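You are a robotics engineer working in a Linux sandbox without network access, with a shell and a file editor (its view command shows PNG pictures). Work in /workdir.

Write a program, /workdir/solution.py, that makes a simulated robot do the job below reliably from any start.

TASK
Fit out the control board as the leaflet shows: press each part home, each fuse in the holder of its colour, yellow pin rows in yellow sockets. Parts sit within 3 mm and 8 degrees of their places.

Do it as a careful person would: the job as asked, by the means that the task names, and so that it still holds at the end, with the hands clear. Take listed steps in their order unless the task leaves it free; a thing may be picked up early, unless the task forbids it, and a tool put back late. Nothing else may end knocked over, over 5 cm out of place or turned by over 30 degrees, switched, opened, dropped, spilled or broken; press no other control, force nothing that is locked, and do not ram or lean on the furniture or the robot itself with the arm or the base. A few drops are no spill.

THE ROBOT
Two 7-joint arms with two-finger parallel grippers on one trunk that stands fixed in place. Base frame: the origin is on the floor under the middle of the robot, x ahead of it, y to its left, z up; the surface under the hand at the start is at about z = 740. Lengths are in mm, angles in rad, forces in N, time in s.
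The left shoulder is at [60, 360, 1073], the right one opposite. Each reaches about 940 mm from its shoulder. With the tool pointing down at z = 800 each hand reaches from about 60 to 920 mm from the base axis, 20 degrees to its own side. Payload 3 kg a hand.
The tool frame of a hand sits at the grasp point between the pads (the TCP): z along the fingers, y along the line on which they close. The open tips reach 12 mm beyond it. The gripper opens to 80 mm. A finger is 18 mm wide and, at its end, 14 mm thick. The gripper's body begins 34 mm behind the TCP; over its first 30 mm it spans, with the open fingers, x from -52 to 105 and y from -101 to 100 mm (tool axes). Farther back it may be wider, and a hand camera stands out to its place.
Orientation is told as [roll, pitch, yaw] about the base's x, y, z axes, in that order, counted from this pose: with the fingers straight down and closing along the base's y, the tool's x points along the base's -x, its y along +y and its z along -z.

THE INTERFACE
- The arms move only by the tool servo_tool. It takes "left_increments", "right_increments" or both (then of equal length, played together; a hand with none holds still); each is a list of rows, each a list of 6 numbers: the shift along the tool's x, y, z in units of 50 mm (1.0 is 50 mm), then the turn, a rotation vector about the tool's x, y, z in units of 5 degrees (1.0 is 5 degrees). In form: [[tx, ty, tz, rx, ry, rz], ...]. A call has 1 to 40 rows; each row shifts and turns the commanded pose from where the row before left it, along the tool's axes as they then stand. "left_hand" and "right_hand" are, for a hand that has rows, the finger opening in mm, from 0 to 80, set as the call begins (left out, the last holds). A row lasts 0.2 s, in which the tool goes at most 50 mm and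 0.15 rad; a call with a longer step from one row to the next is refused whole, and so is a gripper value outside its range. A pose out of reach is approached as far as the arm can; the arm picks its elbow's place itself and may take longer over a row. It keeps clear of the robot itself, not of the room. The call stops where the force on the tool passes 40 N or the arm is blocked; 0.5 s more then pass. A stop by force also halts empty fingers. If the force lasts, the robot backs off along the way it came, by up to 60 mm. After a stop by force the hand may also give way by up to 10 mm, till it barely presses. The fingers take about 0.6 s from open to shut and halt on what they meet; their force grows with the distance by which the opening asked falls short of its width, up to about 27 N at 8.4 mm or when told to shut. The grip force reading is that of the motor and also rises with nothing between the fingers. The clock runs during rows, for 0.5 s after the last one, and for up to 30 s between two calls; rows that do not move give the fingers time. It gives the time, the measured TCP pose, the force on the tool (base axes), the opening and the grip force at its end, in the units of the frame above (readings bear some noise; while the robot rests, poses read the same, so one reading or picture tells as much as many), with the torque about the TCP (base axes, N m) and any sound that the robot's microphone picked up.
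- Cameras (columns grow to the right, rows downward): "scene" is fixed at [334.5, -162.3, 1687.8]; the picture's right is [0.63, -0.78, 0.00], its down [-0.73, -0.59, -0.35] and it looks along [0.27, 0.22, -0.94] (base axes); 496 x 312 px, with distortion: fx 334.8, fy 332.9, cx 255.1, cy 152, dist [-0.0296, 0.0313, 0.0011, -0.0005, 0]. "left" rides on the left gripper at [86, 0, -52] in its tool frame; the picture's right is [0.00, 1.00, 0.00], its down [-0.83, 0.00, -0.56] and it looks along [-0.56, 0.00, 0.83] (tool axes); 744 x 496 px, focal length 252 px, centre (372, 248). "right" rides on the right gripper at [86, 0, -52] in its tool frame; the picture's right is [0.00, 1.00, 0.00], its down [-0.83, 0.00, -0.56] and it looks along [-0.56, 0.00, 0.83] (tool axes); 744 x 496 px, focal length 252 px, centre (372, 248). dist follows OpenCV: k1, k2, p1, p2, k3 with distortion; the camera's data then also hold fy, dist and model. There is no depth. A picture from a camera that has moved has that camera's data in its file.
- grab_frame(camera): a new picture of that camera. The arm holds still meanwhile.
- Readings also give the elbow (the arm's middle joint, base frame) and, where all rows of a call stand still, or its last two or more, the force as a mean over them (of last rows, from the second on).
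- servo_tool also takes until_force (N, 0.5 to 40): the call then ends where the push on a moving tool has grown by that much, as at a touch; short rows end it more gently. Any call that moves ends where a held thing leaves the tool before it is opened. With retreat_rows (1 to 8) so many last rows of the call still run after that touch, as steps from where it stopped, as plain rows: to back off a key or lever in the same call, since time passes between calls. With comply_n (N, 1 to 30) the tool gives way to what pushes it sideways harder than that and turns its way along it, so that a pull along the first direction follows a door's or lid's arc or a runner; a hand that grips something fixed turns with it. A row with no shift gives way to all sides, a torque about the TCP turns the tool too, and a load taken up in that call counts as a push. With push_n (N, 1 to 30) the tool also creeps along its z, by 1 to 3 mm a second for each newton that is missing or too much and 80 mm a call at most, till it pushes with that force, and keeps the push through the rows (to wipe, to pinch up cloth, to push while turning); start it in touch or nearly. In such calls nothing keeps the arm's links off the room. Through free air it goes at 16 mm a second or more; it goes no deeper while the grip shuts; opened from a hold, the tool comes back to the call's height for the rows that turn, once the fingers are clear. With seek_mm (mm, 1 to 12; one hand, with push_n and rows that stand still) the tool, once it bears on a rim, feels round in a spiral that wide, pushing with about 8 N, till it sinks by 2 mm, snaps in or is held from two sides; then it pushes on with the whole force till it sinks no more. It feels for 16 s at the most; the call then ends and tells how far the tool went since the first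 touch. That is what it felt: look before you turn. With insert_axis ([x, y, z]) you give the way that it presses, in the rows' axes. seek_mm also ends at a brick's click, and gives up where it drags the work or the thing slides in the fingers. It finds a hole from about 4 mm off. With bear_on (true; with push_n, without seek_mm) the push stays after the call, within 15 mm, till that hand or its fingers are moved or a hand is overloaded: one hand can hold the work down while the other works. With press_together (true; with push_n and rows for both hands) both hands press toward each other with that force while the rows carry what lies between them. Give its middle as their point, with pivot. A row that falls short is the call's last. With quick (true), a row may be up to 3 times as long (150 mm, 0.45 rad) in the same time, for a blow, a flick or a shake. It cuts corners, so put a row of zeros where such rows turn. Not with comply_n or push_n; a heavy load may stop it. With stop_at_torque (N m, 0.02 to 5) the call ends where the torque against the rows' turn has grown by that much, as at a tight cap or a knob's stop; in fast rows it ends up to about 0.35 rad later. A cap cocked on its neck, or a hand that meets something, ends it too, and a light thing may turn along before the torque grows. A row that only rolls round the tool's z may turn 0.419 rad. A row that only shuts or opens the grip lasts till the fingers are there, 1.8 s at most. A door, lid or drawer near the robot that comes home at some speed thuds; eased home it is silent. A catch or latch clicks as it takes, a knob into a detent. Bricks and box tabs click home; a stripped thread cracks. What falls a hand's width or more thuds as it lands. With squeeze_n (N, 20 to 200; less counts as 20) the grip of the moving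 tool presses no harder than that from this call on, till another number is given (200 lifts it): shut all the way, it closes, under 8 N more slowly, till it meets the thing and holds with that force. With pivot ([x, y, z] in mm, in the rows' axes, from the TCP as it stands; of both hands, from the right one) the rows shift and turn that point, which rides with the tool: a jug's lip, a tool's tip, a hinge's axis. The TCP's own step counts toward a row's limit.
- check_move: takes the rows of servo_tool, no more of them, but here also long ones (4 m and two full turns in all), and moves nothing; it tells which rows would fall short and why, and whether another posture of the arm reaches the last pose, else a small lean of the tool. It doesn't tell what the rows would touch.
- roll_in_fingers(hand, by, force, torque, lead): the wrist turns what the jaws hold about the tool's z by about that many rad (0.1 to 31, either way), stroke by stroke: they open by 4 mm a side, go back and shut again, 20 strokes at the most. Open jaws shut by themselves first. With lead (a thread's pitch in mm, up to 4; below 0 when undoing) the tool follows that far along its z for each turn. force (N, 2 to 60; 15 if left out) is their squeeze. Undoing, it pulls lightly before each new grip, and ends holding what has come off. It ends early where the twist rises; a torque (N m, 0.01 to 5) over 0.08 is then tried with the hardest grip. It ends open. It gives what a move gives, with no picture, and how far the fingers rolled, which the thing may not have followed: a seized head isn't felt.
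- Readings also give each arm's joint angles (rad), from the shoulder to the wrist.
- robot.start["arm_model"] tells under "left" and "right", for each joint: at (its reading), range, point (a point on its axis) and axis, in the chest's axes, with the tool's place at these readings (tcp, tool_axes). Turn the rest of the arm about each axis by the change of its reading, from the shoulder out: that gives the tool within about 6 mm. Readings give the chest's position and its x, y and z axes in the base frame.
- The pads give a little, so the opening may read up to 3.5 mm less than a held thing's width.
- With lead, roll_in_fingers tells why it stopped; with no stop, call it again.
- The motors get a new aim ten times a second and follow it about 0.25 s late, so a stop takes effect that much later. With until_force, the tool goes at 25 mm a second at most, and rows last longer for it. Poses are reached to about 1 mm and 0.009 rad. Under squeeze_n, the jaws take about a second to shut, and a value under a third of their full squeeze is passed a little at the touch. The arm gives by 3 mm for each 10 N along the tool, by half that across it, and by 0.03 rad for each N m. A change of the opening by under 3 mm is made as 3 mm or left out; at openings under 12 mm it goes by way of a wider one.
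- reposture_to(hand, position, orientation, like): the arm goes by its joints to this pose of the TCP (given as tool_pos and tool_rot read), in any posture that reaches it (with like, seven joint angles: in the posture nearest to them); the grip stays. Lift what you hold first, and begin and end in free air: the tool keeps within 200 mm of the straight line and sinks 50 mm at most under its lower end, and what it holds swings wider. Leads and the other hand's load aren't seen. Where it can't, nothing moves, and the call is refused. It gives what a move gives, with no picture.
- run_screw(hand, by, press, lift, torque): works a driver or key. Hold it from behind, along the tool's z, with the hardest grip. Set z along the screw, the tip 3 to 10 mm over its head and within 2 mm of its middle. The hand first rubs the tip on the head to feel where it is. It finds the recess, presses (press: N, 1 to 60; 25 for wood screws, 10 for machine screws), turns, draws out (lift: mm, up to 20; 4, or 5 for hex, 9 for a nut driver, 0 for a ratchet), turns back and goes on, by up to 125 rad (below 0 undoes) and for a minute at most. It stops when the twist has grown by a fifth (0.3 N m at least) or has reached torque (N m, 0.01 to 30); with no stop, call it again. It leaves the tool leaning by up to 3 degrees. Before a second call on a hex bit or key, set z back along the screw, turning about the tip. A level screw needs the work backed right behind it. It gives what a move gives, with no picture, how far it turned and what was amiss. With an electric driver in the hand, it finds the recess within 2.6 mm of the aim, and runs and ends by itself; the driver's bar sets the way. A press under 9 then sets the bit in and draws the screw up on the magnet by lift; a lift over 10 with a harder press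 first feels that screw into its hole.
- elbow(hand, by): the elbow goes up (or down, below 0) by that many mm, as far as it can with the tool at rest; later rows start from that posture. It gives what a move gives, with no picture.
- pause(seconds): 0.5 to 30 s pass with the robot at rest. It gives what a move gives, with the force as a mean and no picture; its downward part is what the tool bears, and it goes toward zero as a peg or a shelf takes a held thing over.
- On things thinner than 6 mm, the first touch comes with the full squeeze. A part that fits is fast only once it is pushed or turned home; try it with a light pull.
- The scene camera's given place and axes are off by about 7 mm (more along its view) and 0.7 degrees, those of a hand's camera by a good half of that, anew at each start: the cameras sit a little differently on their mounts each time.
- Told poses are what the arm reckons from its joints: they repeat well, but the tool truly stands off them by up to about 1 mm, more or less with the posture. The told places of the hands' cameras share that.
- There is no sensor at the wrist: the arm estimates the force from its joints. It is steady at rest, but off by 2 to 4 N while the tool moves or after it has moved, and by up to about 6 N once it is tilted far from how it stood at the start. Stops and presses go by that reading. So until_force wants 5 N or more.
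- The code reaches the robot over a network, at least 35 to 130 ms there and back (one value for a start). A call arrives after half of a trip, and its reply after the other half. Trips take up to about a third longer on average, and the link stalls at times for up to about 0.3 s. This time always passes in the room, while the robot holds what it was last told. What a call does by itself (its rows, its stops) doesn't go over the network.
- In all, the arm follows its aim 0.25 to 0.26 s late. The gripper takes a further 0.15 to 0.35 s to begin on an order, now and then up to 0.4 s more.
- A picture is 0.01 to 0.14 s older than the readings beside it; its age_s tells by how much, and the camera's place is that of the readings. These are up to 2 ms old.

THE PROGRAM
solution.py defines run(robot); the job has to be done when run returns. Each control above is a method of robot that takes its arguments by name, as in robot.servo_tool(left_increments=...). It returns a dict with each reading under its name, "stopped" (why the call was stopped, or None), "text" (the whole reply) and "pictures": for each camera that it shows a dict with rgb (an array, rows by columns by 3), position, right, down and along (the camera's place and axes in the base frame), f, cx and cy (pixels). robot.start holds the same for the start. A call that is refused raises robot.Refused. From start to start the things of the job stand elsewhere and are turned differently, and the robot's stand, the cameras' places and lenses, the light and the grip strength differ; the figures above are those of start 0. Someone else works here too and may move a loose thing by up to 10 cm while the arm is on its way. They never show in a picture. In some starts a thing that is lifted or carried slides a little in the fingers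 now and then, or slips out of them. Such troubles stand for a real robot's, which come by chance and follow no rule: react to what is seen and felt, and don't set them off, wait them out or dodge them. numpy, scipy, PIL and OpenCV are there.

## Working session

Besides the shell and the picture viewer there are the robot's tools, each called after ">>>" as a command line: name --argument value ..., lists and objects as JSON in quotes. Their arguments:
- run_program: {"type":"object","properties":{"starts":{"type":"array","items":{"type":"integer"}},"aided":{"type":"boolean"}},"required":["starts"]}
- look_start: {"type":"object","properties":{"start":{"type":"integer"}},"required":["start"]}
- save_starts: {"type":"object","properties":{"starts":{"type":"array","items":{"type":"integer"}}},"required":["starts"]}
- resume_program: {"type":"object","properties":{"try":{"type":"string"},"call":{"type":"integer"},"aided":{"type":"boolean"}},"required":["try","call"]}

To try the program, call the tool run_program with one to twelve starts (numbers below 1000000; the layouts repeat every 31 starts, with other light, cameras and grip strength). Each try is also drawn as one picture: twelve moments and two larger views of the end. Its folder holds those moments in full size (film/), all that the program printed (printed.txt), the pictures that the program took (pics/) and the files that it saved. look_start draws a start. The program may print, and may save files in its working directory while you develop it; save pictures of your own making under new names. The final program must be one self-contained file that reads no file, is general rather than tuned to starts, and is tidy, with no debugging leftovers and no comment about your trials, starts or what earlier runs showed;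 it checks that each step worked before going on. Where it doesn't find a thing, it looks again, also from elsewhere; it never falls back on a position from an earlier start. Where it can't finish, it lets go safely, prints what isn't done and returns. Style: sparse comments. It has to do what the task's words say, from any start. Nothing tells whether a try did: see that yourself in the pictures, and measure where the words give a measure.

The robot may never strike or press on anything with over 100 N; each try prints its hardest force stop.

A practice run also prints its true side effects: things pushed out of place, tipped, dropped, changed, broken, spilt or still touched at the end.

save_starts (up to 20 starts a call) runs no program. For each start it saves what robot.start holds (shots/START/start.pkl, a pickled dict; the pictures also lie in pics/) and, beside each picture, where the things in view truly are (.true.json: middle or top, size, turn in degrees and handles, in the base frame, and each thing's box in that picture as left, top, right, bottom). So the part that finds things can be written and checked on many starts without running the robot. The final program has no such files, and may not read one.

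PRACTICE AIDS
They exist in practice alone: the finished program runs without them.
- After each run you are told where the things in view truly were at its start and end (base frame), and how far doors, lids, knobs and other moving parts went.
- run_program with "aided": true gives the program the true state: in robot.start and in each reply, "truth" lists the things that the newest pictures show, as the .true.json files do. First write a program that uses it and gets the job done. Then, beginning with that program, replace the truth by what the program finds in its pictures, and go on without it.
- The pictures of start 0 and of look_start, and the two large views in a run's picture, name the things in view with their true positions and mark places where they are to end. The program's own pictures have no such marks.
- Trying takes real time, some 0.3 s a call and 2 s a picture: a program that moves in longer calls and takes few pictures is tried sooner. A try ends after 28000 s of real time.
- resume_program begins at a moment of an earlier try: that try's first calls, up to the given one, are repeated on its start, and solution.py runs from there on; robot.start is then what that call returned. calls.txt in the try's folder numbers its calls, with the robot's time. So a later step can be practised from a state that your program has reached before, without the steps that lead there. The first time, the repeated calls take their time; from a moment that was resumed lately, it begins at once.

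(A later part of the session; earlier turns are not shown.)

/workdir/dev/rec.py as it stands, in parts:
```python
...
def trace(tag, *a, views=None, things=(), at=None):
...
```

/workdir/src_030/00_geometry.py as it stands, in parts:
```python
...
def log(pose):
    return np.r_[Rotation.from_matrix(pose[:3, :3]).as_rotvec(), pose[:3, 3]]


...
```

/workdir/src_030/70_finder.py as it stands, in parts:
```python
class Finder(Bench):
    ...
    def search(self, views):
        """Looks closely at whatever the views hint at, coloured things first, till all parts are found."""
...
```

>>> run_program --starts '[0,3,5,6,7,10,14,17]' --aided true

```text
start 0: the program ran to its end; ended at 3687 s after 2351 calls; force stops 1, the hardest at 40 N; side effects: cb fuse red on the floor; picture: runs/032_start0/film.png
truly, at the start (base frame, mm): stepper driver middle [733.0, 238.0, 750.0], turned 35.0 degrees; stepper driver middle [711.0, -18.0, 761.0], turned -130.0 degrees; stepper driver middle [741.0, 278.0, 747.0], turned 27.0 degrees; stepper driver middle [700.0, 106.0, 761.0], turned -142.0 degrees; radio module middle [683.0, 392.0, 747.0], turned -38.0 degrees; display module middle [646.0, 199.0, 762.0], turned 84.0 degrees; red blade fuse middle [724.0, -58.0, 742.0], turned 121.0 degrees; blue blade fuse middle [541.0, -142.0, 756.0], turned 109.0 degrees; heater relay middle [574.0, -187.0, 762.0], turned 134.0 degrees; terminal plug middle [658.0, -234.0, 746.0], turned 108.0 degrees; terminal plug middle [496.0, 189.0, 760.0], turned -176.0 degrees; terminal plug middle [510.0, -238.0, 746.0], turned 33.0 degrees; teal t-shirt middle [592.0, -433.0, 784.0], its own corners (two of the hem, then the upper outer ends) [[601.0, -527.0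, 743.0], [573.0, -423.0, 742.0], [721.0, -514.0, 752.0], [533.0, -502.0, 741.0]], the middle of its top edge [625.0, -323.0, 745.0], 12% lying open; control board middle [605.0, 60.0, 765.0], turned -90.0 degrees; control kit board middle [605.0, 60.0, 753.0], turned -90.0 degrees
truly, at the end (base frame, mm): stepper driver middle [629.0, 34.0, 780.0], turned -91.0 degrees; stepper driver middle [630.0, 121.0, 779.0], turned -90.0 degrees; stepper driver middle [629.0, 63.0, 779.0], turned -90.0 degrees; stepper driver middle [630.0, 92.0, 779.0], turned -90.0 degrees; radio module middle [625.0, 9.0, 773.0], turned -91.0 degrees; display module middle [575.0, 7.0, 776.0], turned -91.0 degrees; blue blade fuse middle [594.0, 49.0, 779.0], turned 90.0 degrees; heater relay middle [595.0, 119.0, 785.0], turned -89.0 degrees; terminal plug middle [559.0, 65.0, 778.0], turned -91.0 degrees; terminal plug middle [560.0, 123.0, 778.0], turned -90.0 degrees; terminal plug middle [560.0, 94.0, 778.0], turned -91.0 degrees; control board middle [597.0, 61.0, 765.0], turned -90.0 degrees; control kit board middle [598.0, 61.0, 753.0], turned -90.0 degrees; teal t-shirt middle [592.0, -433.0, 784.0], its own corners (two of the hem, then the upper outer ends) [[601.0, -527.0, 743.0], [573.0, -423.0, 742.0], [721.0, -514.0, 752.0], [533.0, -502.0, 741.0]], the middle of its top edge [625.0, -323.0, 745.0], 12% lying open; controller leaflet middle [891.0, 83.0, 873.0], turned -90.0 degrees
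seated [0, 1, 2, 3, 4, 6, 7, 8, 9, 10, 11]

start 3: the program ran to its end; ended at 6210 s after 4053 calls; force stops 23, the hardest at 64 N; side effects: none; picture: runs/032_start3/film.png
truly, at the start (base frame, mm): stepper driver middle [713.0, 263.0, 761.0], turned -44.0 degrees; stepper driver middle [838.0, 33.0, 750.0], turned -2.0 degrees; stepper driver middle [855.0, 273.0, 747.0], turned 59.0 degrees; stepper driver middle [727.0, 223.0, 761.0], turned -174.0 degrees; radio module middle [775.0, 259.0, 763.0], turned 173.0 degrees; display module middle [805.0, 16.0, 761.0], turned 80.0 degrees; red blade fuse middle [833.0, -144.0, 742.0], turned -170.0 degrees; blue blade fuse middle [651.0, -192.0, 756.0], turned 5.0 degrees; heater relay middle [598.0, 72.0, 762.0], turned -149.0 degrees; terminal plug middle [765.0, -227.0, 760.0], turned 135.0 degrees; terminal plug middle [743.0, -283.0, 746.0], turned 159.0 degrees; terminal plug middle [597.0, -110.0, 760.0], turned 154.0 degrees; control board middle [705.0, 10.0, 765.0], turned -90.0 degrees; control kit board middle [705.0, 10.0, 753.0], turned -90.0 degrees; teal t-shirt middle [692.0, -483.0, 784.0], its own corners (two of the hem, then the upper outer ends) [[700.0, -577.0, 743.0], [673.0, -473.0, 742.0], [821.0, -564.0, 752.0], [633.0, -552.0, 741.0]], the middle of its top edge [725.0, -373.0, 745.0], 12% lying open
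truly, at the end (base frame, mm): stepper driver middle [730.0, 74.0, 779.0], turned -89.0 degrees; stepper driver middle [731.0, -13.0, 779.0], turned -90.0 degrees; stepper driver middle [731.0, 16.0, 779.0], turned -89.0 degrees; stepper driver middle [730.0, 45.0, 780.0], turned -89.0 degrees; radio module middle [729.0, -46.0, 775.0], turned -89.0 degrees; display module middle [678.0, -53.0, 773.0], turned -97.0 degrees; red blade fuse middle [695.0, 36.0, 779.0], turned -89.0 degrees; blue blade fuse middle [698.0, 0.0, 785.0], turned 91.0 degrees; heater relay middle [564.0, 55.0, 751.0], turned 99.0 degrees; terminal plug middle [762.0, -222.0, 760.0], turned 135.0 degrees; terminal plug middle [743.0, -283.0, 746.0], turned 159.0 degrees; terminal plug middle [674.0, -11.0, 777.0], turned -100.0 degrees; control board middle [699.0, 14.0, 765.0], turned -89.0 degrees; control kit board middle [698.0, 14.0, 753.0], turned -89.0 degrees; controller leaflet middle [982.0, 103.0, 873.0], turned -92.0 degrees
seated [0, 1, 2, 3, 4, 5, 8, 11]

start 5: the program ran to its end; ended at 1544 s after 978 calls; force stops 0; side effects: none; picture: runs/032_start5/film.png
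truly, at the start (base frame, mm): stepper driver middle [654.0, 275.0, 761.0], turned -51.0 degrees; stepper driver middle [785.0, -67.0, 751.0], turned -3.0 degrees; stepper driver middle [786.0, 215.0, 751.0], turned 8.0 degrees; stepper driver middle [792.0, 244.0, 747.0], turned -75.0 degrees; radio module middle [786.0, 100.0, 747.0], turned -72.0 degrees; display module middle [660.0, -106.0, 761.0], turned -175.0 degrees; red blade fuse middle [806.0, 13.0, 742.0], turned -108.0 degrees; blue blade fuse middle [549.0, -202.0, 756.0], turned -21.0 degrees; heater relay middle [626.0, -201.0, 762.0], turned 44.0 degrees; terminal plug middle [615.0, -164.0, 760.0], turned -147.0 degrees; terminal plug middle [548.0, 130.0, 760.0], turned -41.0 degrees; terminal plug middle [723.0, -155.0, 760.0], turned 14.0 degrees; control board middle [655.0, 10.0, 765.0], turned -90.0 degrees; control kit board middle [655.0, 10.0, 753.0], turned -90.0 degrees; teal t-shirt middle [642.0, -483.0, 784.0], its own corners (two of the hem, then the upper outer ends) [[650.0, -577.0, 743.0], [623.0, -473.0, 742.0], [771.0, -564.0, 752.0], [583.0, -552.0, 741.0]], the middle of its top edge [675.0, -373.0, 745.0], 12% lying open
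truly, at the end (base frame, mm): stepper driver middle [686.0, 40.0, 779.0], turned -90.0 degrees; stepper driver middle [686.0, 69.0, 780.0], turned -90.0 degrees; stepper driver middle [686.0, 11.0, 779.0], turned -90.0 degrees; stepper driver middle [686.0, -18.0, 779.0], turned -90.0 degrees; radio module middle [684.0, -51.0, 775.0], turned -89.0 degrees; display module middle [632.0, -45.0, 776.0], turned -90.0 degrees; red blade fuse middle [651.0, 30.0, 779.0], turned -90.0 degrees; blue blade fuse middle [651.0, -3.0, 779.0], turned 90.0 degrees; heater relay middle [651.0, 67.0, 785.0], turned -89.0 degrees; terminal plug middle [616.0, 42.0, 778.0], turned -89.0 degrees; terminal plug middle [616.0, 71.0, 778.0], turned -90.0 degrees; terminal plug middle [616.0, 13.0, 778.0], turned -90.0 degrees; control board middle [654.0, 9.0, 765.0], turned -90.0 degrees; control kit board middle [655.0, 9.0, 753.0], turned -90.0 degrees; controller leaflet middle [927.0, -9.0, 873.0], turned -95.0 degrees
seated [0, 1, 2, 3, 4, 5, 6, 7, 8, 9, 10, 11]

start 6: the program ran to its end; ended at 5748 s after 3716 calls; force stops 1, the hardest at 84 N; side effects: cb terminal2 on the floor; cb driver4 is still touched; picture: runs/032_start6/film.png
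truly, at the start (base frame, mm): stepper driver middle [756.0, 136.0, 761.0], turned -31.0 degrees; stepper driver middle [675.0, 197.0, 747.0], turned 147.0 degrees; stepper driver middle [808.0, 60.0, 747.0], turned -75.0 degrees; stepper driver middle [752.0, 226.0, 747.0], turned 160.0 degrees; radio module middle [813.0, -99.0, 747.0], turned 42.0 degrees; display module middle [762.0, -144.0, 754.0], turned -166.0 degrees; red blade fuse middle [786.0, -195.0, 742.0], turned 113.0 degrees; blue blade fuse middle [567.0, -173.0, 756.0], turned 114.0 degrees; heater relay middle [551.0, -62.0, 762.0], turned -109.0 degrees; terminal plug middle [572.0, 71.0, 760.0], turned -132.0 degrees; terminal plug middle [678.0, -398.0, 746.0], turned 7.0 degrees; terminal plug middle [722.0, -373.0, 746.0], turned 53.0 degrees; control board middle [655.0, -90.0, 765.0], turned -90.0 degrees; control kit board middle [655.0, -90.0, 753.0], turned -90.0 degrees; controller leaflet middle [939.0, -71.0, 873.0], turned -89.0 degrees; teal t-shirt middle [642.0, -583.0, 784.0], its own corners (two of the hem, then the upper outer ends) [[651.0, -677.0, 743.0], [623.0, -573.0, 742.0], [771.0, -664.0, 752.0], [583.0, -652.0, 741.0]], the middle of its top edge [675.0, -473.0, 745.0], 12% lying open
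truly, at the end (base frame, mm): 
seated [0, 1, 7, 8]

start 7: the program ran to its end; ended at 1759 s after 1057 calls; force stops 0; side effects: none; picture: runs/032_start7/film.png
truly, at the start (base frame, mm): stepper driver middle [866.0, 61.0, 750.0], turned 74.0 degrees; stepper driver middle [789.0, 108.0, 761.0], turned 155.0 degrees; stepper driver middle [790.0, 288.0, 761.0], turned -90.0 degrees; stepper driver middle [750.0, 225.0, 761.0], turned 121.0 degrees; radio module middle [865.0, 298.0, 747.0], turned 92.0 degrees; display module middle [763.0, -70.0, 762.0], turned -135.0 degrees; red blade fuse middle [831.0, 224.0, 742.0], turned 7.0 degrees; blue blade fuse middle [698.0, -218.0, 742.0], turned -2.0 degrees; heater relay middle [762.0, -238.0, 751.0], turned 155.0 degrees; terminal plug middle [726.0, -176.0, 760.0], turned 143.0 degrees; terminal plug middle [615.0, -82.0, 760.0], turned -118.0 degrees; terminal plug middle [575.0, -35.0, 751.0], turned -75.0 degrees; teal t-shirt middle [692.0, -433.0, 784.0], its own corners (two of the hem, then the upper outer ends) [[701.0, -527.0, 743.0], [673.0, -423.0, 742.0], [821.0, -514.0, 752.0], [633.0, -502.0, 741.0]], the middle of its top edge [725.0, -323.0, 745.0], 12% lying open; control board middle [705.0, 60.0, 765.0], turned -90.0 degrees; control kit board middle [705.0, 60.0, 753.0], turned -90.0 degrees
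truly, at the end (base frame, mm): stepper driver middle [736.0, 33.0, 779.0], turned -91.0 degrees; stepper driver middle [736.0, 120.0, 780.0], turned -91.0 degrees; stepper driver middle [791.0, 287.0, 761.0], turned -90.0 degrees; stepper driver middle [736.0, 62.0, 780.0], turned -91.0 degrees; radio module middle [734.0, 0.0, 776.0], turned -90.0 degrees; display module middle [682.0, 6.0, 776.0], turned -90.0 degrees; red blade fuse middle [701.0, 81.0, 779.0], turned 90.0 degrees; blue blade fuse middle [701.0, 48.0, 779.0], turned 90.0 degrees; heater relay middle [762.0, -238.0, 751.0], turned 155.0 degrees; terminal plug middle [666.0, 93.0, 778.0], turned -89.0 degrees; terminal plug middle [666.0, 64.0, 778.0], turned -89.0 degrees; terminal plug middle [667.0, 122.0, 778.0], turned -89.0 degrees; control board middle [704.0, 60.0, 765.0], turned -90.0 degrees; control kit board middle [705.0, 60.0, 753.0], turned -90.0 degrees; controller leaflet middle [978.0, 24.0, 873.0], turned -91.0 degrees; teal t-shirt middle [692.0, -433.0, 784.0], its own corners (two of the hem, then the upper outer ends) [[701.0, -527.0, 743.0], [673.0, -423.0, 742.0], [821.0, -514.0, 752.0], [633.0, -502.0, 741.0]], the middle of its top edge [725.0, -323.0, 745.0], 12% lying open
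seated [0, 2, 3, 4, 5, 6, 8, 9, 10, 11]

start 10: the program ran to its end; ended at 2198 s after 1328 calls; force stops 0; side effects: cb terminal2 is still touched; picture: runs/032_start10/film.png
truly, at the start (base frame, mm): stepper driver middle [757.0, 279.0, 761.0], turned 140.0 degrees; stepper driver middle [664.0, 260.0, 761.0], turned -23.0 degrees; stepper driver middle [667.0, 317.0, 761.0], turned 41.0 degrees; stepper driver middle [753.0, 88.0, 761.0], turned 93.0 degrees; radio module middle [796.0, 184.0, 747.0], turned 74.0 degrees; display module middle [706.0, 365.0, 747.0], turned -84.0 degrees; red blade fuse middle [737.0, -55.0, 756.0], turned 149.0 degrees; blue blade fuse middle [690.0, -165.0, 756.0], turned -179.0 degrees; heater relay middle [490.0, -27.0, 748.0], turned -86.0 degrees; terminal plug middle [529.0, -158.0, 751.0], turned -70.0 degrees; terminal plug middle [596.0, -241.0, 746.0], turned -70.0 degrees; terminal plug middle [599.0, -148.0, 760.0], turned -111.0 degrees; teal t-shirt middle [642.0, -433.0, 784.0], its own corners (two of the hem, then the upper outer ends) [[651.0, -527.0, 743.0], [623.0, -423.0, 742.0], [771.0, -514.0, 752.0], [583.0, -502.0, 741.0]], the middle of its top edge [675.0, -323.0, 745.0], 12% lying open; control board middle [655.0, 60.0, 765.0], turned -90.0 degrees; control kit board middle [655.0, 60.0, 753.0], turned -90.0 degrees
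truly, at the end (base frame, mm): stepper driver middle [687.0, 120.0, 779.0], turned -90.0 degrees; stepper driver middle [664.0, 260.0, 761.0], turned -22.0 degrees; stepper driver middle [687.0, 62.0, 780.0], turned -89.0 degrees; stepper driver middle [687.0, 91.0, 779.0], turned -90.0 degrees; radio module middle [685.0, 0.0, 776.0], turned -90.0 degrees; display module middle [634.0, 5.0, 776.0], turned -90.0 degrees; red blade fuse middle [294.0, 81.0, 742.0], turned -57.0 degrees; blue blade fuse middle [652.0, 48.0, 780.0], turned 90.0 degrees; heater relay middle [652.0, 117.0, 785.0], turned -89.0 degrees; terminal plug middle [617.0, 122.0, 778.0], turned -89.0 degrees; terminal plug middle [537.0, -179.0, 796.0], turned 88.0 degrees; terminal plug middle [617.0, 92.0, 778.0], turned -90.0 degrees; control board middle [655.0, 60.0, 765.0], turned -90.0 degrees; teal t-shirt middle [642.0, -433.0, 784.0], its own corners (two of the hem, then the upper outer ends) [[651.0, -527.0, 743.0], [623.0, -423.0, 742.0], [771.0, -514.0, 752.0], [583.0, -502.0, 741.0]], the middle of its top edge [675.0, -323.0, 745.0], 12% lying open; control kit board middle [656.0, 60.0, 753.0], turned -90.0 degrees; controller leaflet middle [927.0, 9.0, 873.0], turned -86.0 degrees
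seated [0, 1, 2, 4, 6, 7, 8, 9, 10]

start 14: the program ran to its end; ended at 2693 s after 1720 calls; force stops 0; side effects: none; picture: runs/032_start14/film.png
truly, at the start (base frame, mm): stepper driver middle [759.0, 49.0, 761.0], turned 79.0 degrees; stepper driver middle [714.0, 368.0, 747.0], turned 92.0 degrees; stepper driver middle [707.0, 259.0, 761.0], turned -22.0 degrees; stepper driver middle [679.0, 192.0, 761.0], turned 18.0 degrees; radio module middle [778.0, 201.0, 747.0], turned -5.0 degrees; display module middle [781.0, 270.0, 747.0], turned -82.0 degrees; red blade fuse middle [745.0, 121.0, 756.0], turned 124.0 degrees; blue blade fuse middle [532.0, -94.0, 749.0], turned 94.0 degrees; heater relay middle [561.0, -49.0, 762.0], turned -123.0 degrees; terminal plug middle [696.0, -102.0, 760.0], turned 85.0 degrees; terminal plug middle [696.0, -223.0, 746.0], turned 2.0 degrees; terminal plug middle [566.0, -140.0, 760.0], turned 89.0 degrees; teal t-shirt middle [642.0, -433.0, 784.0], its own corners (two of the hem, then the upper outer ends) [[651.0, -527.0, 743.0], [623.0, -423.0, 742.0], [771.0, -514.0, 752.0], [583.0, -502.0, 741.0]], the middle of its top edge [675.0, -323.0, 745.0], 12% lying open; control board middle [655.0, 60.0, 765.0], turned -90.0 degrees; control kit board middle [655.0, 60.0, 753.0], turned -90.0 degrees
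truly, at the end (base frame, mm): stepper driver middle [684.0, 58.0, 783.0], turned -90.0 degrees; stepper driver middle [684.0, 87.0, 782.0], turned -90.0 degrees; stepper driver middle [684.0, 116.0, 781.0], turned -90.0 degrees; stepper driver middle [684.0, 29.0, 785.0], turned -90.0 degrees; radio module middle [681.0, -4.0, 783.0], turned -90.0 degrees; display module middle [629.0, 2.0, 782.0], turned -90.0 degrees; blue blade fuse middle [649.0, 44.0, 784.0], turned -90.0 degrees; heater relay middle [649.0, 114.0, 786.0], turned -91.0 degrees; terminal plug middle [614.0, 118.0, 780.0], turned -89.0 degrees; terminal plug middle [614.0, 60.0, 782.0], turned -89.0 degrees; terminal plug middle [614.0, 89.0, 781.0], turned -89.0 degrees; control board middle [652.0, 56.0, 770.0], turned -90.0 degrees; control kit board middle [652.0, 60.0, 753.0], turned -90.0 degrees; teal t-shirt middle [642.0, -433.0, 784.0], its own corners (two of the hem, then the upper outer ends) [[651.0, -527.0, 743.0], [623.0, -423.0, 742.0], [771.0, -514.0, 752.0], [583.0, -502.0, 741.0]], the middle of its top edge [675.0, -323.0, 745.0], 12% lying open; controller leaflet middle [938.0, 55.0, 873.0], turned -91.0 degrees
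seated [0, 1, 2, 3, 4, 6, 7, 8, 9, 10, 11]

start 17: the program ran to its end; ended at 5414 s after 3554 calls; force stops 0; side effects: cb driver1 is still touched; picture: runs/032_start17/film.png
truly, at the start (base frame, mm): stepper driver middle [849.0, 189.0, 747.0], turned 43.0 degrees; stepper driver middle [809.0, 160.0, 761.0], turned -163.0 degrees; stepper driver middle [728.0, 242.0, 751.0], turned 93.0 degrees; stepper driver middle [722.0, -175.0, 761.0], turned -168.0 degrees; radio module middle [859.0, -200.0, 747.0], turned -153.0 degrees; display module middle [805.0, -89.0, 761.0], turned 88.0 degrees; red blade fuse middle [790.0, -26.0, 756.0], turned -93.0 degrees; blue blade fuse middle [791.0, -266.0, 756.0], turned 65.0 degrees; heater relay middle [617.0, -264.0, 762.0], turned -72.0 degrees; terminal plug middle [727.0, -349.0, 746.0], turned 108.0 degrees; terminal plug middle [640.0, 105.0, 760.0], turned -10.0 degrees; terminal plug middle [556.0, -357.0, 748.0], turned -15.0 degrees; teal t-shirt middle [692.0, -533.0, 784.0], its own corners (two of the hem, then the upper outer ends) [[701.0, -627.0, 743.0], [673.0, -523.0, 742.0], [821.0, -614.0, 752.0], [633.0, -602.0, 741.0]], the middle of its top edge [725.0, -423.0, 745.0], 12% lying open; control board middle [705.0, -40.0, 765.0], turned -90.0 degrees; control kit board middle [705.0, -40.0, 753.0], turned -90.0 degrees
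truly, at the end (base frame, mm): stepper driver middle [432.0, 344.0, 963.0], turned 81.0 degrees; stepper driver middle [737.0, -38.0, 780.0], turned -89.0 degrees; stepper driver middle [737.0, 20.0, 780.0], turned -91.0 degrees; stepper driver middle [737.0, -9.0, 779.0], turned -90.0 degrees; radio module middle [434.0, -209.0, 747.0], turned 142.0 degrees; display module middle [683.0, -94.0, 776.0], turned -90.0 degrees; blue blade fuse middle [543.0, -3.0, 742.0], turned 21.0 degrees; heater relay middle [505.0, -2.0, 748.0], turned -121.0 degrees; terminal plug middle [360.0, 74.0, 748.0], turned -173.0 degrees; terminal plug middle [667.0, -37.0, 778.0], turned -90.0 degrees; terminal plug middle [356.0, 57.0, 748.0], turned -142.0 degrees; control board middle [705.0, -40.0, 765.0], turned -90.0 degrees; control kit board middle [705.0, -40.0, 753.0], turned -90.0 degrees; controller leaflet middle [1059.0, 45.0, 873.0], turned -108.0 degrees
seated [0, 1, 2, 8, 11]
```

```bash
cd /workdir
cat > tr.py <<'E'
import sys,glob,re
run=glob.glob(f'/workdir/runs/{sys.argv[1]}*{sys.argv[2]}')
run=[r for r in run if r.endswith('start'+sys.argv[2])][0]
lo,hi=(int(x) for x in sys.argv[3:5]) if len(sys.argv)>4 else (0,99999)
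tags=sys.argv[5].split(',') if len(sys.argv)>5 else None
n=0
for l in open(run+'/trace.txt'):
    w=l.split()
    if w and w[0].isdigit():n=int(w[0])
    if lo<=n<=hi and w and (w[0]=='==' or w[0]!='real' and len(w)>1 and (w[1] in tags if tags else w[1] not in('seat','way'))):print(re.sub(r'\[ +','[',re.sub(' +',' ',l.rstrip()))[:200])
E
for s in 0 7 10 14; do echo "--- $s"; python3 tr.py 032 $s 0 9999 'TROUBLE,!!,risen,pressed' | cut -c1-130; done
```

```text
--- 0
== 0 driver True [([0.3, -0.1, 1.3], -89.0, 0)] ck 247
== 1 driver True [([0.3, 0.0, 0.3], -90.0, 0)] ck 296
== 2 driver True [([0.3, 0.2, 0.3], -90.0, 0)] ck 353
== 3 driver True [([-0.7, 0.3, 1.3], -90.0, 3)] ck 401
453 risen -0.56 [0.09 -0.19 -0.58 0.73 -1.22 -0.8 ]
460 TROUBLE the other hand cannot take the part
482 !! reposture_to stopped (right hand): the held thing left the tool; the commanded pose is now the measured one []
482 TROUBLE the radio is no longer at [440. -20. 790.]
509 TROUBLE the radio is no longer at [467. -67. 746.]
527 TROUBLE the radio is no longer at [467. -67. 746.]
580 TROUBLE the other hand cannot take the part
628 risen 8.63 [0.84 -1.29 0.24 3.67 -0.19 6.84]
636 pressed [-0.07 -0.24 7.32] [0.8 -0.5 30.7] False
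637 pressed [-0.07 -0.24 7.32] [3.5 1.5 29.4] False
638 pressed [-2.47 -1.64 7.52] [-0.7 -0.3 -0.2] False
== 4 radio True [([-2.1, -1.8, 6.9], -90.0, 0)] ck 639
686 risen 0.23 [-1.89 -2.62 -1.92 -0.94 -0.35 1.13]
693 TROUBLE the other hand cannot take the part
792 !! reposture_to stopped (left hand): the held thing left the tool; the commanded pose is now the measured one ['heard: thud']
792 TROUBLE the red fuse is no longer at [440. 247. 975.]
793 !! servo_tool None ['heard: thud']
998 TROUBLE the red fuse is no longer at [485. 191. 763.]
1064 TROUBLE the red fuse is no longer at [487. -27. 749.]
1490 TROUBLE there is no red fuse to be had
== 5 red fuse False [] ck 1490
1496 TROUBLE the blue fuse is no longer at [539. -143. 756.]
1513 !! servo_tool stopped in row 2 (right hand): the held thing left the tool; the commanded pose is now the measured one []
1513 TROUBLE the blue fuse is no longer at [533. -143. 801.]
== 6 blue fuse True [([-2.5, 1.1, 1.2], 90.0, 1)] ck 1691
1697 TROUBLE the relay is no longer at [576. -180. 761.]
1766 risen 0.35 [-0.19 0.08 -0.01 0.03 -0.55 0.26]
1802 risen 0.49 [-0.26 0.11 -0.02 0.17 -0.31 0.37]
1827 risen 0.53 [-0.18 0.07 -0.07 0.05 -0.19 0.45]
1850 risen 0.6 [-0.08 -0.04 -0.08 -0.15 0.16 0.63]
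1851 TROUBLE the part does not go in
== 7 relay True [([-0.2, 1.3, 2.1], -89.0, 2)] ck 1912
1946 risen 2.17 [-0.73 -0.57 0.66 -0.39 -0.38 1.37]
1954 pressed [1.09 0.07 0.59] [0.2 -1.8 30.6] True
1955 pressed [0.99 0.07 0.49] [2.4 -4.1 29.9] True
1956 pressed [-0.11 1.37 0.69] [-2.9 -2. 0.7] True
== 8 display True [([-1.1, 1.0, 1.2], -91.0, 0)] ck 1957
1995 !! reposture_to stopped (left hand): the held thing left the tool; the commanded pose is now the measured one []
1995 TROUBLE the plug is no longer at [528. 184. 810.]
2011 !! servo_tool stopped in row 2 (left hand): the held thing left the tool; the commanded pose is now the measured one []
2011 TROUBLE the plug is no longer at [552. 201. 805.]
2025 TROUBLE the plug is no longer at [489. 190. 760.]
== 9 plug True [([0.6, 1.0, 1.1], -90.0, 1)] ck 2134
== 10 plug True [([0.4, -0.2, 1.1], -91.0, 0)] ck 2182
2211 !! reposture_to stopped (left hand): the held thing left the tool; the commanded pose is now the measured one []
2211 TROUBLE the plug is no longer at [419. 13. 849.]
== 11 plug True [([-0.6, -0.4, 1.1], -91.0, 0)] ck 2280
--- 7
== 0 driver True [([0.3, 0.3, 1.3], -90.0, 0)] ck 248
259 TROUBLE the driver is no longer at [751. 225. 761.]
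273 TROUBLE the driver is no longer at [791. 288. 761.]
287 TROUBLE the driver is no longer at [791. 288. 761.]
300 TROUBLE the driver is no longer at [791. 288. 761.]
314 TROUBLE the driver is no longer at [791. 288. 761.]
328 TROUBLE the driver is no longer at [791. 288. 761.]
== 1 driver False [] ck 328
== 2 driver True [([0.0, -0.7, 1.3], -90.0, 0)] ck 378
== 3 driver True [([-0.1, -0.6, 0.3], -91.0, 0)] ck 447
== 4 radio True [([-0.1, -0.4, 1.9], -90.0, 3)] ck 501
== 5 red fuse True [([-0.5, -0.5, 1.2], 90.0, 0)] ck 572
626 risen -0.1 [-0.11 0.18 0.06 0.29 -0.08 -0.07]
648 risen -0.06 [-0.15 0.27 -0.02 0.3 0. -0.01]
670 risen -0.03 [-0.1 0.21 -0.09 0.02 -0.13 0.01]
690 risen -0.14 [-0.15 0.24 -0.15 -0.08 -0.02 -0.1 ]
710 risen -0.23 [-0.01 0.13 -0.13 0.01 -0.04 -0.2 ]
711 TROUBLE the part does not go in
== 6 blue fuse True [([-0.6, 0.1, 1.2], 90.0, 0)] ck 771
778 TROUBLE the relay is no longer at [762. -238. 751.]
791 TROUBLE the relay is no longer at [762. -238. 751.]
804 TROUBLE the relay is no longer at [762. -238. 751.]
817 TROUBLE the relay is no longer at [762. -238. 751.]
830 TROUBLE the relay is no longer at [762. -238. 751.]
843 TROUBLE the relay is no longer at [762. -238. 751.]
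== 7 relay False [] ck 843
== 8 display True [([-0.3, 1.2, 1.2], -91.0, 0)] ck 872
== 9 plug True [([-0.2, 0.1, 1.1], -89.0, 0)] ck 936
== 10 plug True [([-0.1, -0.0, 1.1], -89.0, 0)] ck 989
== 11 plug True [([-0.9, -0.0, 1.1], -89.0, 0)] ck 1043
--- 10
== 0 driver True [([0.7, -0.4, -0.2], -90.0, 0)] ck 259
== 1 driver True [([0.6, -0.4, -0.2], -90.0, 0)] ck 306
== 2 driver True [([0.3, -0.3, 0.8], -90.0, 1)] ck 355
361 TROUBLE the driver is no longer at [664. 260. 761.]
374 TROUBLE the driver is no longer at [664. 260. 761.]
386 TROUBLE the driver is no longer at [664. 260. 761.]
399 TROUBLE the driver is no longer at [664. 260. 761.]
412 TROUBLE the driver is no longer at [664. 260. 761.]
425 TROUBLE the driver is no longer at [664. 260. 761.]
== 3 driver False [] ck 425
== 4 radio True [([0.0, -1.2, 1.4], -90.0, 0)] ck 488
518 !! reposture_to stopped (left hand): the held thing left the tool; the commanded pose is now the measured one []
518 TROUBLE the red fuse is no longer at [341. 36. 774.]
641 TROUBLE there is no red fuse to be had
682 TROUBLE there is no red fuse to be had
725 TROUBLE there is no red fuse to be had
768 TROUBLE there is no red fuse to be had
811 TROUBLE there is no red fuse to be had
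== 5 red fuse False [] ck 811
835 !! reposture_to stopped (right hand): the held thing left the tool; the commanded pose is now the measured one ['heard: thud']
835 TROUBLE the blue fuse is no longer at [428. -135. 897.]
== 6 blue fuse True [([-0.1, -0.0, 1.7], 90.0, 4)] ck 953
== 7 relay True [([0.3, -0.6, 1.6], -89.0, 2)] ck 999
1015 !! reposture_to stopped (left hand): the held thing left the tool; the commanded pose is now the measured one []
1015 TROUBLE the display is no longer at [404. 62. 823.]
== 8 display True [([-0.3, -0.8, 0.7], -90.0, 0)] ck 1081
== 9 plug True [([0.3, 0.4, 0.6], -89.0, 0)] ck 1127
1150 !! reposture_to stopped (right hand): the held thing left the tool; the commanded pose is now the measured one ['heard: thud'
1150 TROUBLE the plug is no longer at [477. -218. 974.]
1187 !! reposture_to stopped (right hand): the held thing left the tool; the commanded pose is now the measured one ['heard: thud'
1187 TROUBLE the plug is no longer at [410. -61. 900.]
1237 !! reposture_to stopped (left hand): the held thing left the tool; the commanded pose is now the measured one ['heard: thud']
1237 TROUBLE the plug is no longer at [472. 239. 959.]
== 10 plug True [([0.1, -0.8, 0.6], -90.0, 1)] ck 1305
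1315 TROUBLE there is no way to put the part down
1315 TROUBLE there is no way to put the part down
1315 TROUBLE there is no way to put the part down
1315 TROUBLE there is no way to put the part down
1315 TROUBLE there is no way to put the part down
== 11 plug False [] ck 1315
--- 14
217 TROUBLE the driver is no longer at [707. 259. 762.]
== 0 driver True [([0.3, 0.3, -0.3], -90.0, 0)] ck 272
283 !! servo_tool stopped in row 2 (left hand): the held thing left the tool; the commanded pose is now the measured one []
283 TROUBLE the driver is no longer at [714. 368. 793.]
== 1 driver True [([0.2, 0.3, -0.3], -90.0, 0)] ck 353
== 2 driver True [([0.1, 0.4, -0.3], -90.0, 0)] ck 402
== 3 driver True [([0.1, 0.5, -0.3], -89.0, 0)] ck 447
459 !! reposture_to stopped (left hand): the held thing left the tool; the commanded pose is now the measured one []
459 TROUBLE the radio is no longer at [701. 233. 809.]
514 !! reposture_to stopped (right hand): the held thing left the tool; the commanded pose is now the measured one ['heard: thud']
514 TROUBLE the radio is no longer at [612. -74. 850.]
594 risen -0.02 [-0.43 0.25 -0.26 -0.37 -0.84 0.46]
== 4 radio True [([-0.6, -0.0, 8.3], -90.0, 6)] ck 612
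617 TROUBLE the red fuse is no longer at [745. 118. 757.]
707 !! reposture_to stopped (left hand): the held thing left the tool; the commanded pose is now the measured one ['heard: thud']
707 TROUBLE the red fuse is no longer at [473. 216. 971.]
708 !! reposture_to None ['heard: thud']
900 TROUBLE there is no red fuse to be had
983 TROUBLE there is no red fuse to be had
1077 TROUBLE there is no red fuse to be had
== 5 red fuse False [] ck 1077
1124 risen 4.63 [-1.63 -2.21 -0.52 2.45 -1.94 4.11]
1131 pressed [-0.23 1.58 4.89] [2.2 -0.1 29.7] True
1132 pressed [-0.43 1.58 4.89] [3.6 2.4 30.5] True
1133 pressed [-1.53 -0.52 5.09] [0.5 -1.3 0.4] True
== 6 blue fuse True [([-2.0, -1.3, 5.6], -90.0, 1)] ck 1134
1139 TROUBLE the relay is no longer at [561. -54. 762.]
1179 !! reposture_to stopped (left hand): the held thing left the tool; the commanded pose is now the measured one ['heard: thud']
1179 TROUBLE the relay is no longer at [463. 64. 937.]
== 7 relay True [([-0.6, 0.6, 2.5], -91.0, 1)] ck 1402
== 8 display True [([-1.1, 0.2, 6.6], -90.0, 3)] ck 1431
1437 TROUBLE the plug is no longer at [565. -144. 760.]
== 9 plug True [([-0.0, 0.2, 2.5], -89.0, 3)] ck 1514
== 10 plug True [([-0.2, 0.1, 3.5], -89.0, 3)] ck 1563
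1607 TROUBLE the other hand cannot take the part
== 11 plug True [([-0.3, 0.1, 4.5], -89.0, 3)] ck 1665
```

```bash
cd /workdir
cat > /tmp/d.py <<'E'
import re,glob,sys,numpy as np
for run in sorted(glob.glob('/workdir/runs/032_*')):
    calls=open(run+'/log.txt').read().split('## ')[1:]
    def val(c,k):
        m=re.search(k+r': (.*)',c);return m.group(1) if m else None
    for i,c in enumerate(calls):
        if 'left the tool' in c:
            h=re.search(r'\((\w+) hand\): the held',c).group(1)
            prev=[p for p in calls[:i] if h+'_tool_pos' in p][-1]
            print(run[-7:],c.split()[0],c.split()[1][:5],h,'from',val(prev,h+'_tool_pos'),'w',val(prev,h+'_gripper_width'),'F',val(prev,h+'_grasp_force'),'at',val(c,h+'_tool_pos'),'dt',round(float(val(c,'t'))-float(val(prev,'\nt')),1) if 0 else '', 'w',val(c,h+'_gripper_width'),'f',val(c,h+'_contact_force'))
E
python3 /tmp/d.py | cut -c1-190
```

```text
_start0 482 repos right from [440.7, -20.2, 804.3] w 6.2 F 0.1 at [440.8, -20.0, 804.1] dt  w 0.0 f [0.6, -0.2, -2.3]
_start0 792 repos left from [398.4, 309.5, 1034.4] w 17.6 F 26.5 at [443.3, 258.0, 979.4] dt  w 0.0 f [0.4, 1.2, -2.3]
_start0 1513 servo right from [536.8, -138.8, 766.4] w 23.5 F 26.9 at [536.8, -138.9, 811.7] dt  w 0.0 f [-0.6, -0.7, -0.9]
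_start0 1995 repos left from [295.6, 282.6, 938.1] w 14.0 F 27.0 at [527.8, 181.2, 829.3] dt  w 0.0 f [-0.8, -1.6, -1.6]
_start0 2011 servo left from [553.3, 202.2, 775.2] w 14.0 F 27.1 at [553.3, 202.3, 820.0] dt  w 0.0 f [-1.4, -0.8, -0.2]
_start0 2211 repos left from [437.6, 27.8, 860.7] w 11.3 F 26.7 at [421.9, 28.0, 857.4] dt  w 0.0 f [-2.6, 1.0, -0.7]
start10 518 repos left from [502.9, 24.6, 870.2] w 4.0 F 33.0 at [339.8, 28.5, 791.3] dt  w 0.0 f [-3.4, -1.2, 3.4]
start10 835 repos right from [369.6, -229.9, 1000.1] w 17.5 F 32.8 at [423.5, -145.8, 900.8] dt  w 0.0 f [2.8, -0.5, 0.9]
start10 1015 repos left from [418.8, -57.3, 837.5] w 24.8 F 33.0 at [397.2, 58.8, 827.8] dt  w 0.0 f [-2.4, 2.1, 6.2]
start10 1150 repos right from [439.8, -0.1, 860.5] w 14.0 F 33.3 at [469.9, -230.0, 980.2] dt  w 0.0 f [2.6, -0.3, 1.3]
start10 1187 repos right from [604.7, -149.3, 821.3] w 14.0 F 33.0 at [412.0, -74.6, 909.2] dt  w 0.0 f [0.2, -1.9, 3.6]
start10 1237 repos left from [443.0, 29.1, 809.1] w 11.0 F 33.0 at [469.1, 228.1, 974.8] dt  w 0.0 f [-3.5, -1.3, 3.3]
start14 283 servo left from [714.2, 375.6, 752.6] w 19.8 F 34.9 at [713.8, 375.5, 797.7] dt  w 0.0 f [-0.1, -0.9, -1.0]
start14 459 repos left from [779.8, 201.8, 805.1] w 24.8 F 35.1 at [705.5, 233.4, 822.4] dt  w 0.0 f [-0.5, -0.5, 0.8]
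start14 514 repos right from [447.2, -168.9, 932.9] w 24.8 F 35.2 at [616.6, -74.7, 863.0] dt  w 0.0 f [-0.1, 3.8, -3.0]
start14 707 repos left from [429.8, 76.5, 960.1] w 13.3 F 34.5 at [470.5, 224.3, 979.8] dt  w 0.0 f [-0.8, -1.3, 0.3]
start14 1179 repos left from [469.3, 230.1, 980.7] w 14.6 F 35.0 at [464.3, 83.3, 947.7] dt  w 0.0 f [-2.0, -1.1, -0.3]
start17 852 repos right from [405.1, -115.6, 839.5] w 17.4 F 39.2 at [419.2, 12.4, 837.5] dt  w 0.0 f [1.6, -1.6, -1.8]
start17 1444 servo left from [415.2, 15.2, 862.2] w 15.5 F 14.9 at [377.4, 22.8, 870.4] dt  w 15.0 f [4.9, 4.5, -2.8]
start17 2226 repos right from [427.8, 48.3, 838.2] w 11.1 F 39.1 at [408.0, -68.8, 837.9] dt  w 0.0 f [2.1, -1.2, -0.7]
start17 2880 repos right from [427.2, 48.9, 838.3] w 13.9 F 38.9 at [479.0, 37.0, 840.4] dt  w 0.0 f [2.4, -0.3, -0.6]
_start3 516 servo left from [441.4, 27.7, 803.4] w 18.0 F 26.1 at [441.5, 27.6, 803.4] dt  w 0.0 f [1.6, -0.2, -1.8]
_start3 655 repos left from [701.0, 0.3, 836.1] w 4.0 F 25.6 at [682.8, 5.2, 849.2] dt  w 0.0 f [0.8, -0.3, 0.4]
_start6 822 repos right from [441.5, -85.5, 962.2] w 17.4 F 38.2 at [426.3, -70.1, 838.3] dt  w 0.0 f [-3.0, -1.3, -4.1]
_start6 935 repos right from [400.9, -160.1, 1000.3] w 17.4 F 38.0 at [428.8, -155.3, 911.9] dt  w 0.0 f [-1.6, -1.1, -2.6]
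_start6 1204 repos right from [415.6, -35.0, 890.4] w 17.4 F 37.8 at [444.0, -17.3, 867.0] dt  w 0.0 f [-1.1, 0.3, -1.1]
_start6 3154 repos right from [469.7, -230.2, 979.8] w 10.7 F 37.7 at [475.8, -133.8, 924.1] dt  w 0.0 f [0.0, -3.5, -4.5]
```

```bash
cd /workdir && cat > pushes.py <<'E'
import sys,glob,re,collections
out=collections.defaultdict(list)
for run in sorted(glob.glob(f'/workdir/runs/{sys.argv[1]}_*')):
    k=None;cur=None
    for l in open(run+'/trace.txt'):
        w=l.split()
        if len(w)>2 and w[1]=='route':k=int(w[2])
        if len(w)>1 and w[1]=='check':cur=[run.split('start')[1]+':'+w[0]];out[k].append(cur)
        if len(w)>1 and w[1]=='push':
            v=[[float(x) for x in g.split()] for g in re.findall(r'\[(.*?)\]',l)]
            cur.append(('OK(%.1f,%.1f)'%tuple(v[2][:2]) if 'True' in l else 'x%.0f/%.0f'%(v[1][2],v[2][2])))
for k in sorted(out):print(k,' | '.join(' '.join(c) for c in out[k]))
E
python3 pushes.py 032
```

```text
0 0:241 OK(0.1,0.4) | 10:251 OK(0.2,0.4) | 14:264 OK(-0.2,-0.0) | 17:213 OK(0.2,-0.1) | 3:232 OK(-0.5,0.3) | 5:245 OK(0.1,0.4) | 6:230 OK(-0.1,0.6) | 7:238 OK(0.0,0.1)
1 0:286 OK(-0.1,0.1) | 10:300 OK(-0.3,0.6) | 14:347 OK(0.1,0.3) | 17:260 OK(-0.0,0.2) | 3:282 OK(-0.7,-0.5) | 5:289 OK(0.0,-0.3) | 6:303 OK(0.3,0.4)
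2 0:347 OK(0.2,0.4) | 10:345 OK(-0.4,-0.5) | 14:392 OK(-0.3,-0.2) | 17:304 OK(-0.2,-0.1) | 3:348 OK(-0.8,0.1) | 5:336 OK(-0.2,0.1) | 7:368 OK(0.4,0.1)
3 0:395 OK(-0.3,-0.8) | 14:441 OK(0.1,0.2) | 3:416 OK(-0.8,0.8) | 5:384 OK(-0.3,-0.0) | 7:439 OK(-0.0,0.5)
4 0:439 x6/-4 | 0:615 x3/1 | 10:478 OK(0.1,-0.3) | 14:584 x5/-2 | 14:606 OK(-0.7,0.1) | 3:443 OK(-0.1,0.2) | 5:429 OK(0.2,-0.2) | 7:491 OK(-0.3,-0.3)
5 0:676 x7/-3 | 3:592 OK(-0.5,-0.1) | 5:475 OK(0.1,0.3) | 7:562 OK(0.5,-0.1)
6 0:1685 OK(0.3,0.2) | 10:947 OK(-0.4,-0.3) | 14:1114 x11/2 | 3:640 x5/-1 | 5:521 OK(0.2,-0.1) | 7:614 x0/-0 | 7:638 x0/-0 | 7:660 x0/-0 | 7:682 x0/-0 | 7:702 x0/-0 | 7:761 OK(-0.4,0.2)
7 0:1756 x1/1 | 0:1778 | 0:1789 x1/-2 | 0:1814 x-1/-4 | 0:1839 x-1/-4 | 0:1903 OK(-0.8,0.1) | 10:992 OK(-0.3,-0.1) | 14:1392 OK(0.3,0.3) | 5:571 x1/0 | 5:591 x1/1 | 5:616 x1/1 | 5:640 x1/0 | 5:664 x1/1 | 5:724 OK(-0.2,-0.0) | 6:1422 OK(0.1,0.4)
8 0:1933 x4/-1 | 10:1075 OK(-0.2,0.1) | 14:1424 OK(-0.3,-0.8) | 17:2183 OK(-0.4,-0.1) | 3:1735 x7/6 x6/5 x5/5 x6/5 x5/5 | 3:1787 x7/7 x7/7 x7/6 x7/7 x7/7 | 3:1841 x8/7 x8/7 x7/7 x8/7 x7/7 | 3:1900 x8/7 x7/7 x8/7 x8/7 x7/7 | 3:1958 x8/7 x8/8 x8/8 x8/8 x8/7 | 3:2021 x8/8 x8/8 x8/8 x8/8 x8/8 | 3:2094 x8/6 x7/6 x7/6 x7/6 x7/6 | 3:2152 x6/5 x6/5 x6/5 x6/5 x6/5 | 3:2206 x6/5 x6/5 x6/5 x6/6 x6/5 | 3:2263 x7/6 x6/6 x6/6 x6/6 x7/6 | 3:2321 x6/5 x6/5 x6/5 x6/5 x6/5 | 3:2379 x6/6 x6/6 x6/6 x7/6 x7/6 | 3:2457 x6/6 x6/6 x6/6 x6/6 x6/6 | 3:2508 x7/7 x7/7 x7/7 x7/7 x7/7 | 3:2561 x8/7 x7/7 x7/7 x7/7 x7/7 | 3:2612 x7/7 x7/7 x7/7 x7/7 x7/7 | 3:2663 x7/7 x7/7 x7/7 x7/7 x7/7 | 3:2720 x7/7 x7/7 x7/7 x7/7 x7/7 | 3:2790 x7/6 x6/6 x6/6 x6/6 x6/6 | 3:2843 x7/7 x7/7 x7/7 x7/7 x7/6 | 5:755 OK(0.3,-0.3) | 6:1448 OK(-0.1,-0.1) | 7:864 OK(-0.5,0.6)
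9 0:2124 OK(-0.3,0.4) | 10:1121 OK(0.1,-0.6) | 14:1508 OK(-0.2,0.4) | 17:2524 x-1/-13 | 17:2547 x-1/-13 | 17:2572 x-1/-13 | 17:2596 x-1/-14 | 17:2616 x-1/-14 | 3:2955 x2/-3 | 3:2976 x2/1 | 3:2996 x4/3 | 3:3020 x2/2 | 3:3042 x3/3 | 3:3086 x3/2 | 3:3109 x3/3 | 3:3133 x3/3 | 3:3157 x3/3 | 3:3181 x3/3 | 3:3205 x5/3 | 3:3246 x6/2 | 3:3299 x5/2 | 3:3324 x7/6 | 3:3348 x9/9 x9/8 x9/8 x9/8 x9/8 | 5:801 OK(0.0,0.2) | 7:926 OK(-0.1,-0.2)
10 0:2172 OK(0.5,-0.0) | 10:1297 OK(-0.1,0.4) | 14:1553 OK(0.3,-0.1) | 3:3429 x4/4 | 3:3453 x4/4 | 3:3473 x4/4 | 3:3497 x4/4 | 3:3522 x14/4 | 3:3548 x16/14 x16/15 x9/5 | 3:3618 | 3:3656 x17/15 x17/15 x17/15 x16/2 | 3:3745 x6/5 | 3:3765 x9/5 | 3:3788 x9/5 | 3:3811 x16/15 x16/15 x5/5 | 3:3858 x10/5 | 3:3882 x16/5 | 3:3928 | 3:3966 | 5:876 OK(-0.3,-0.0) | 7:979 OK(0.2,0.3)
11 0:2272 OK(0.3,-0.3) | 14:1657 OK(-0.2,0.2) | 17:3406 OK(1.6,-0.3) | 3:4004 x2/2 | 5:944 OK(0.2,-0.1) | 7:1033 OK(0.3,0.4)
```

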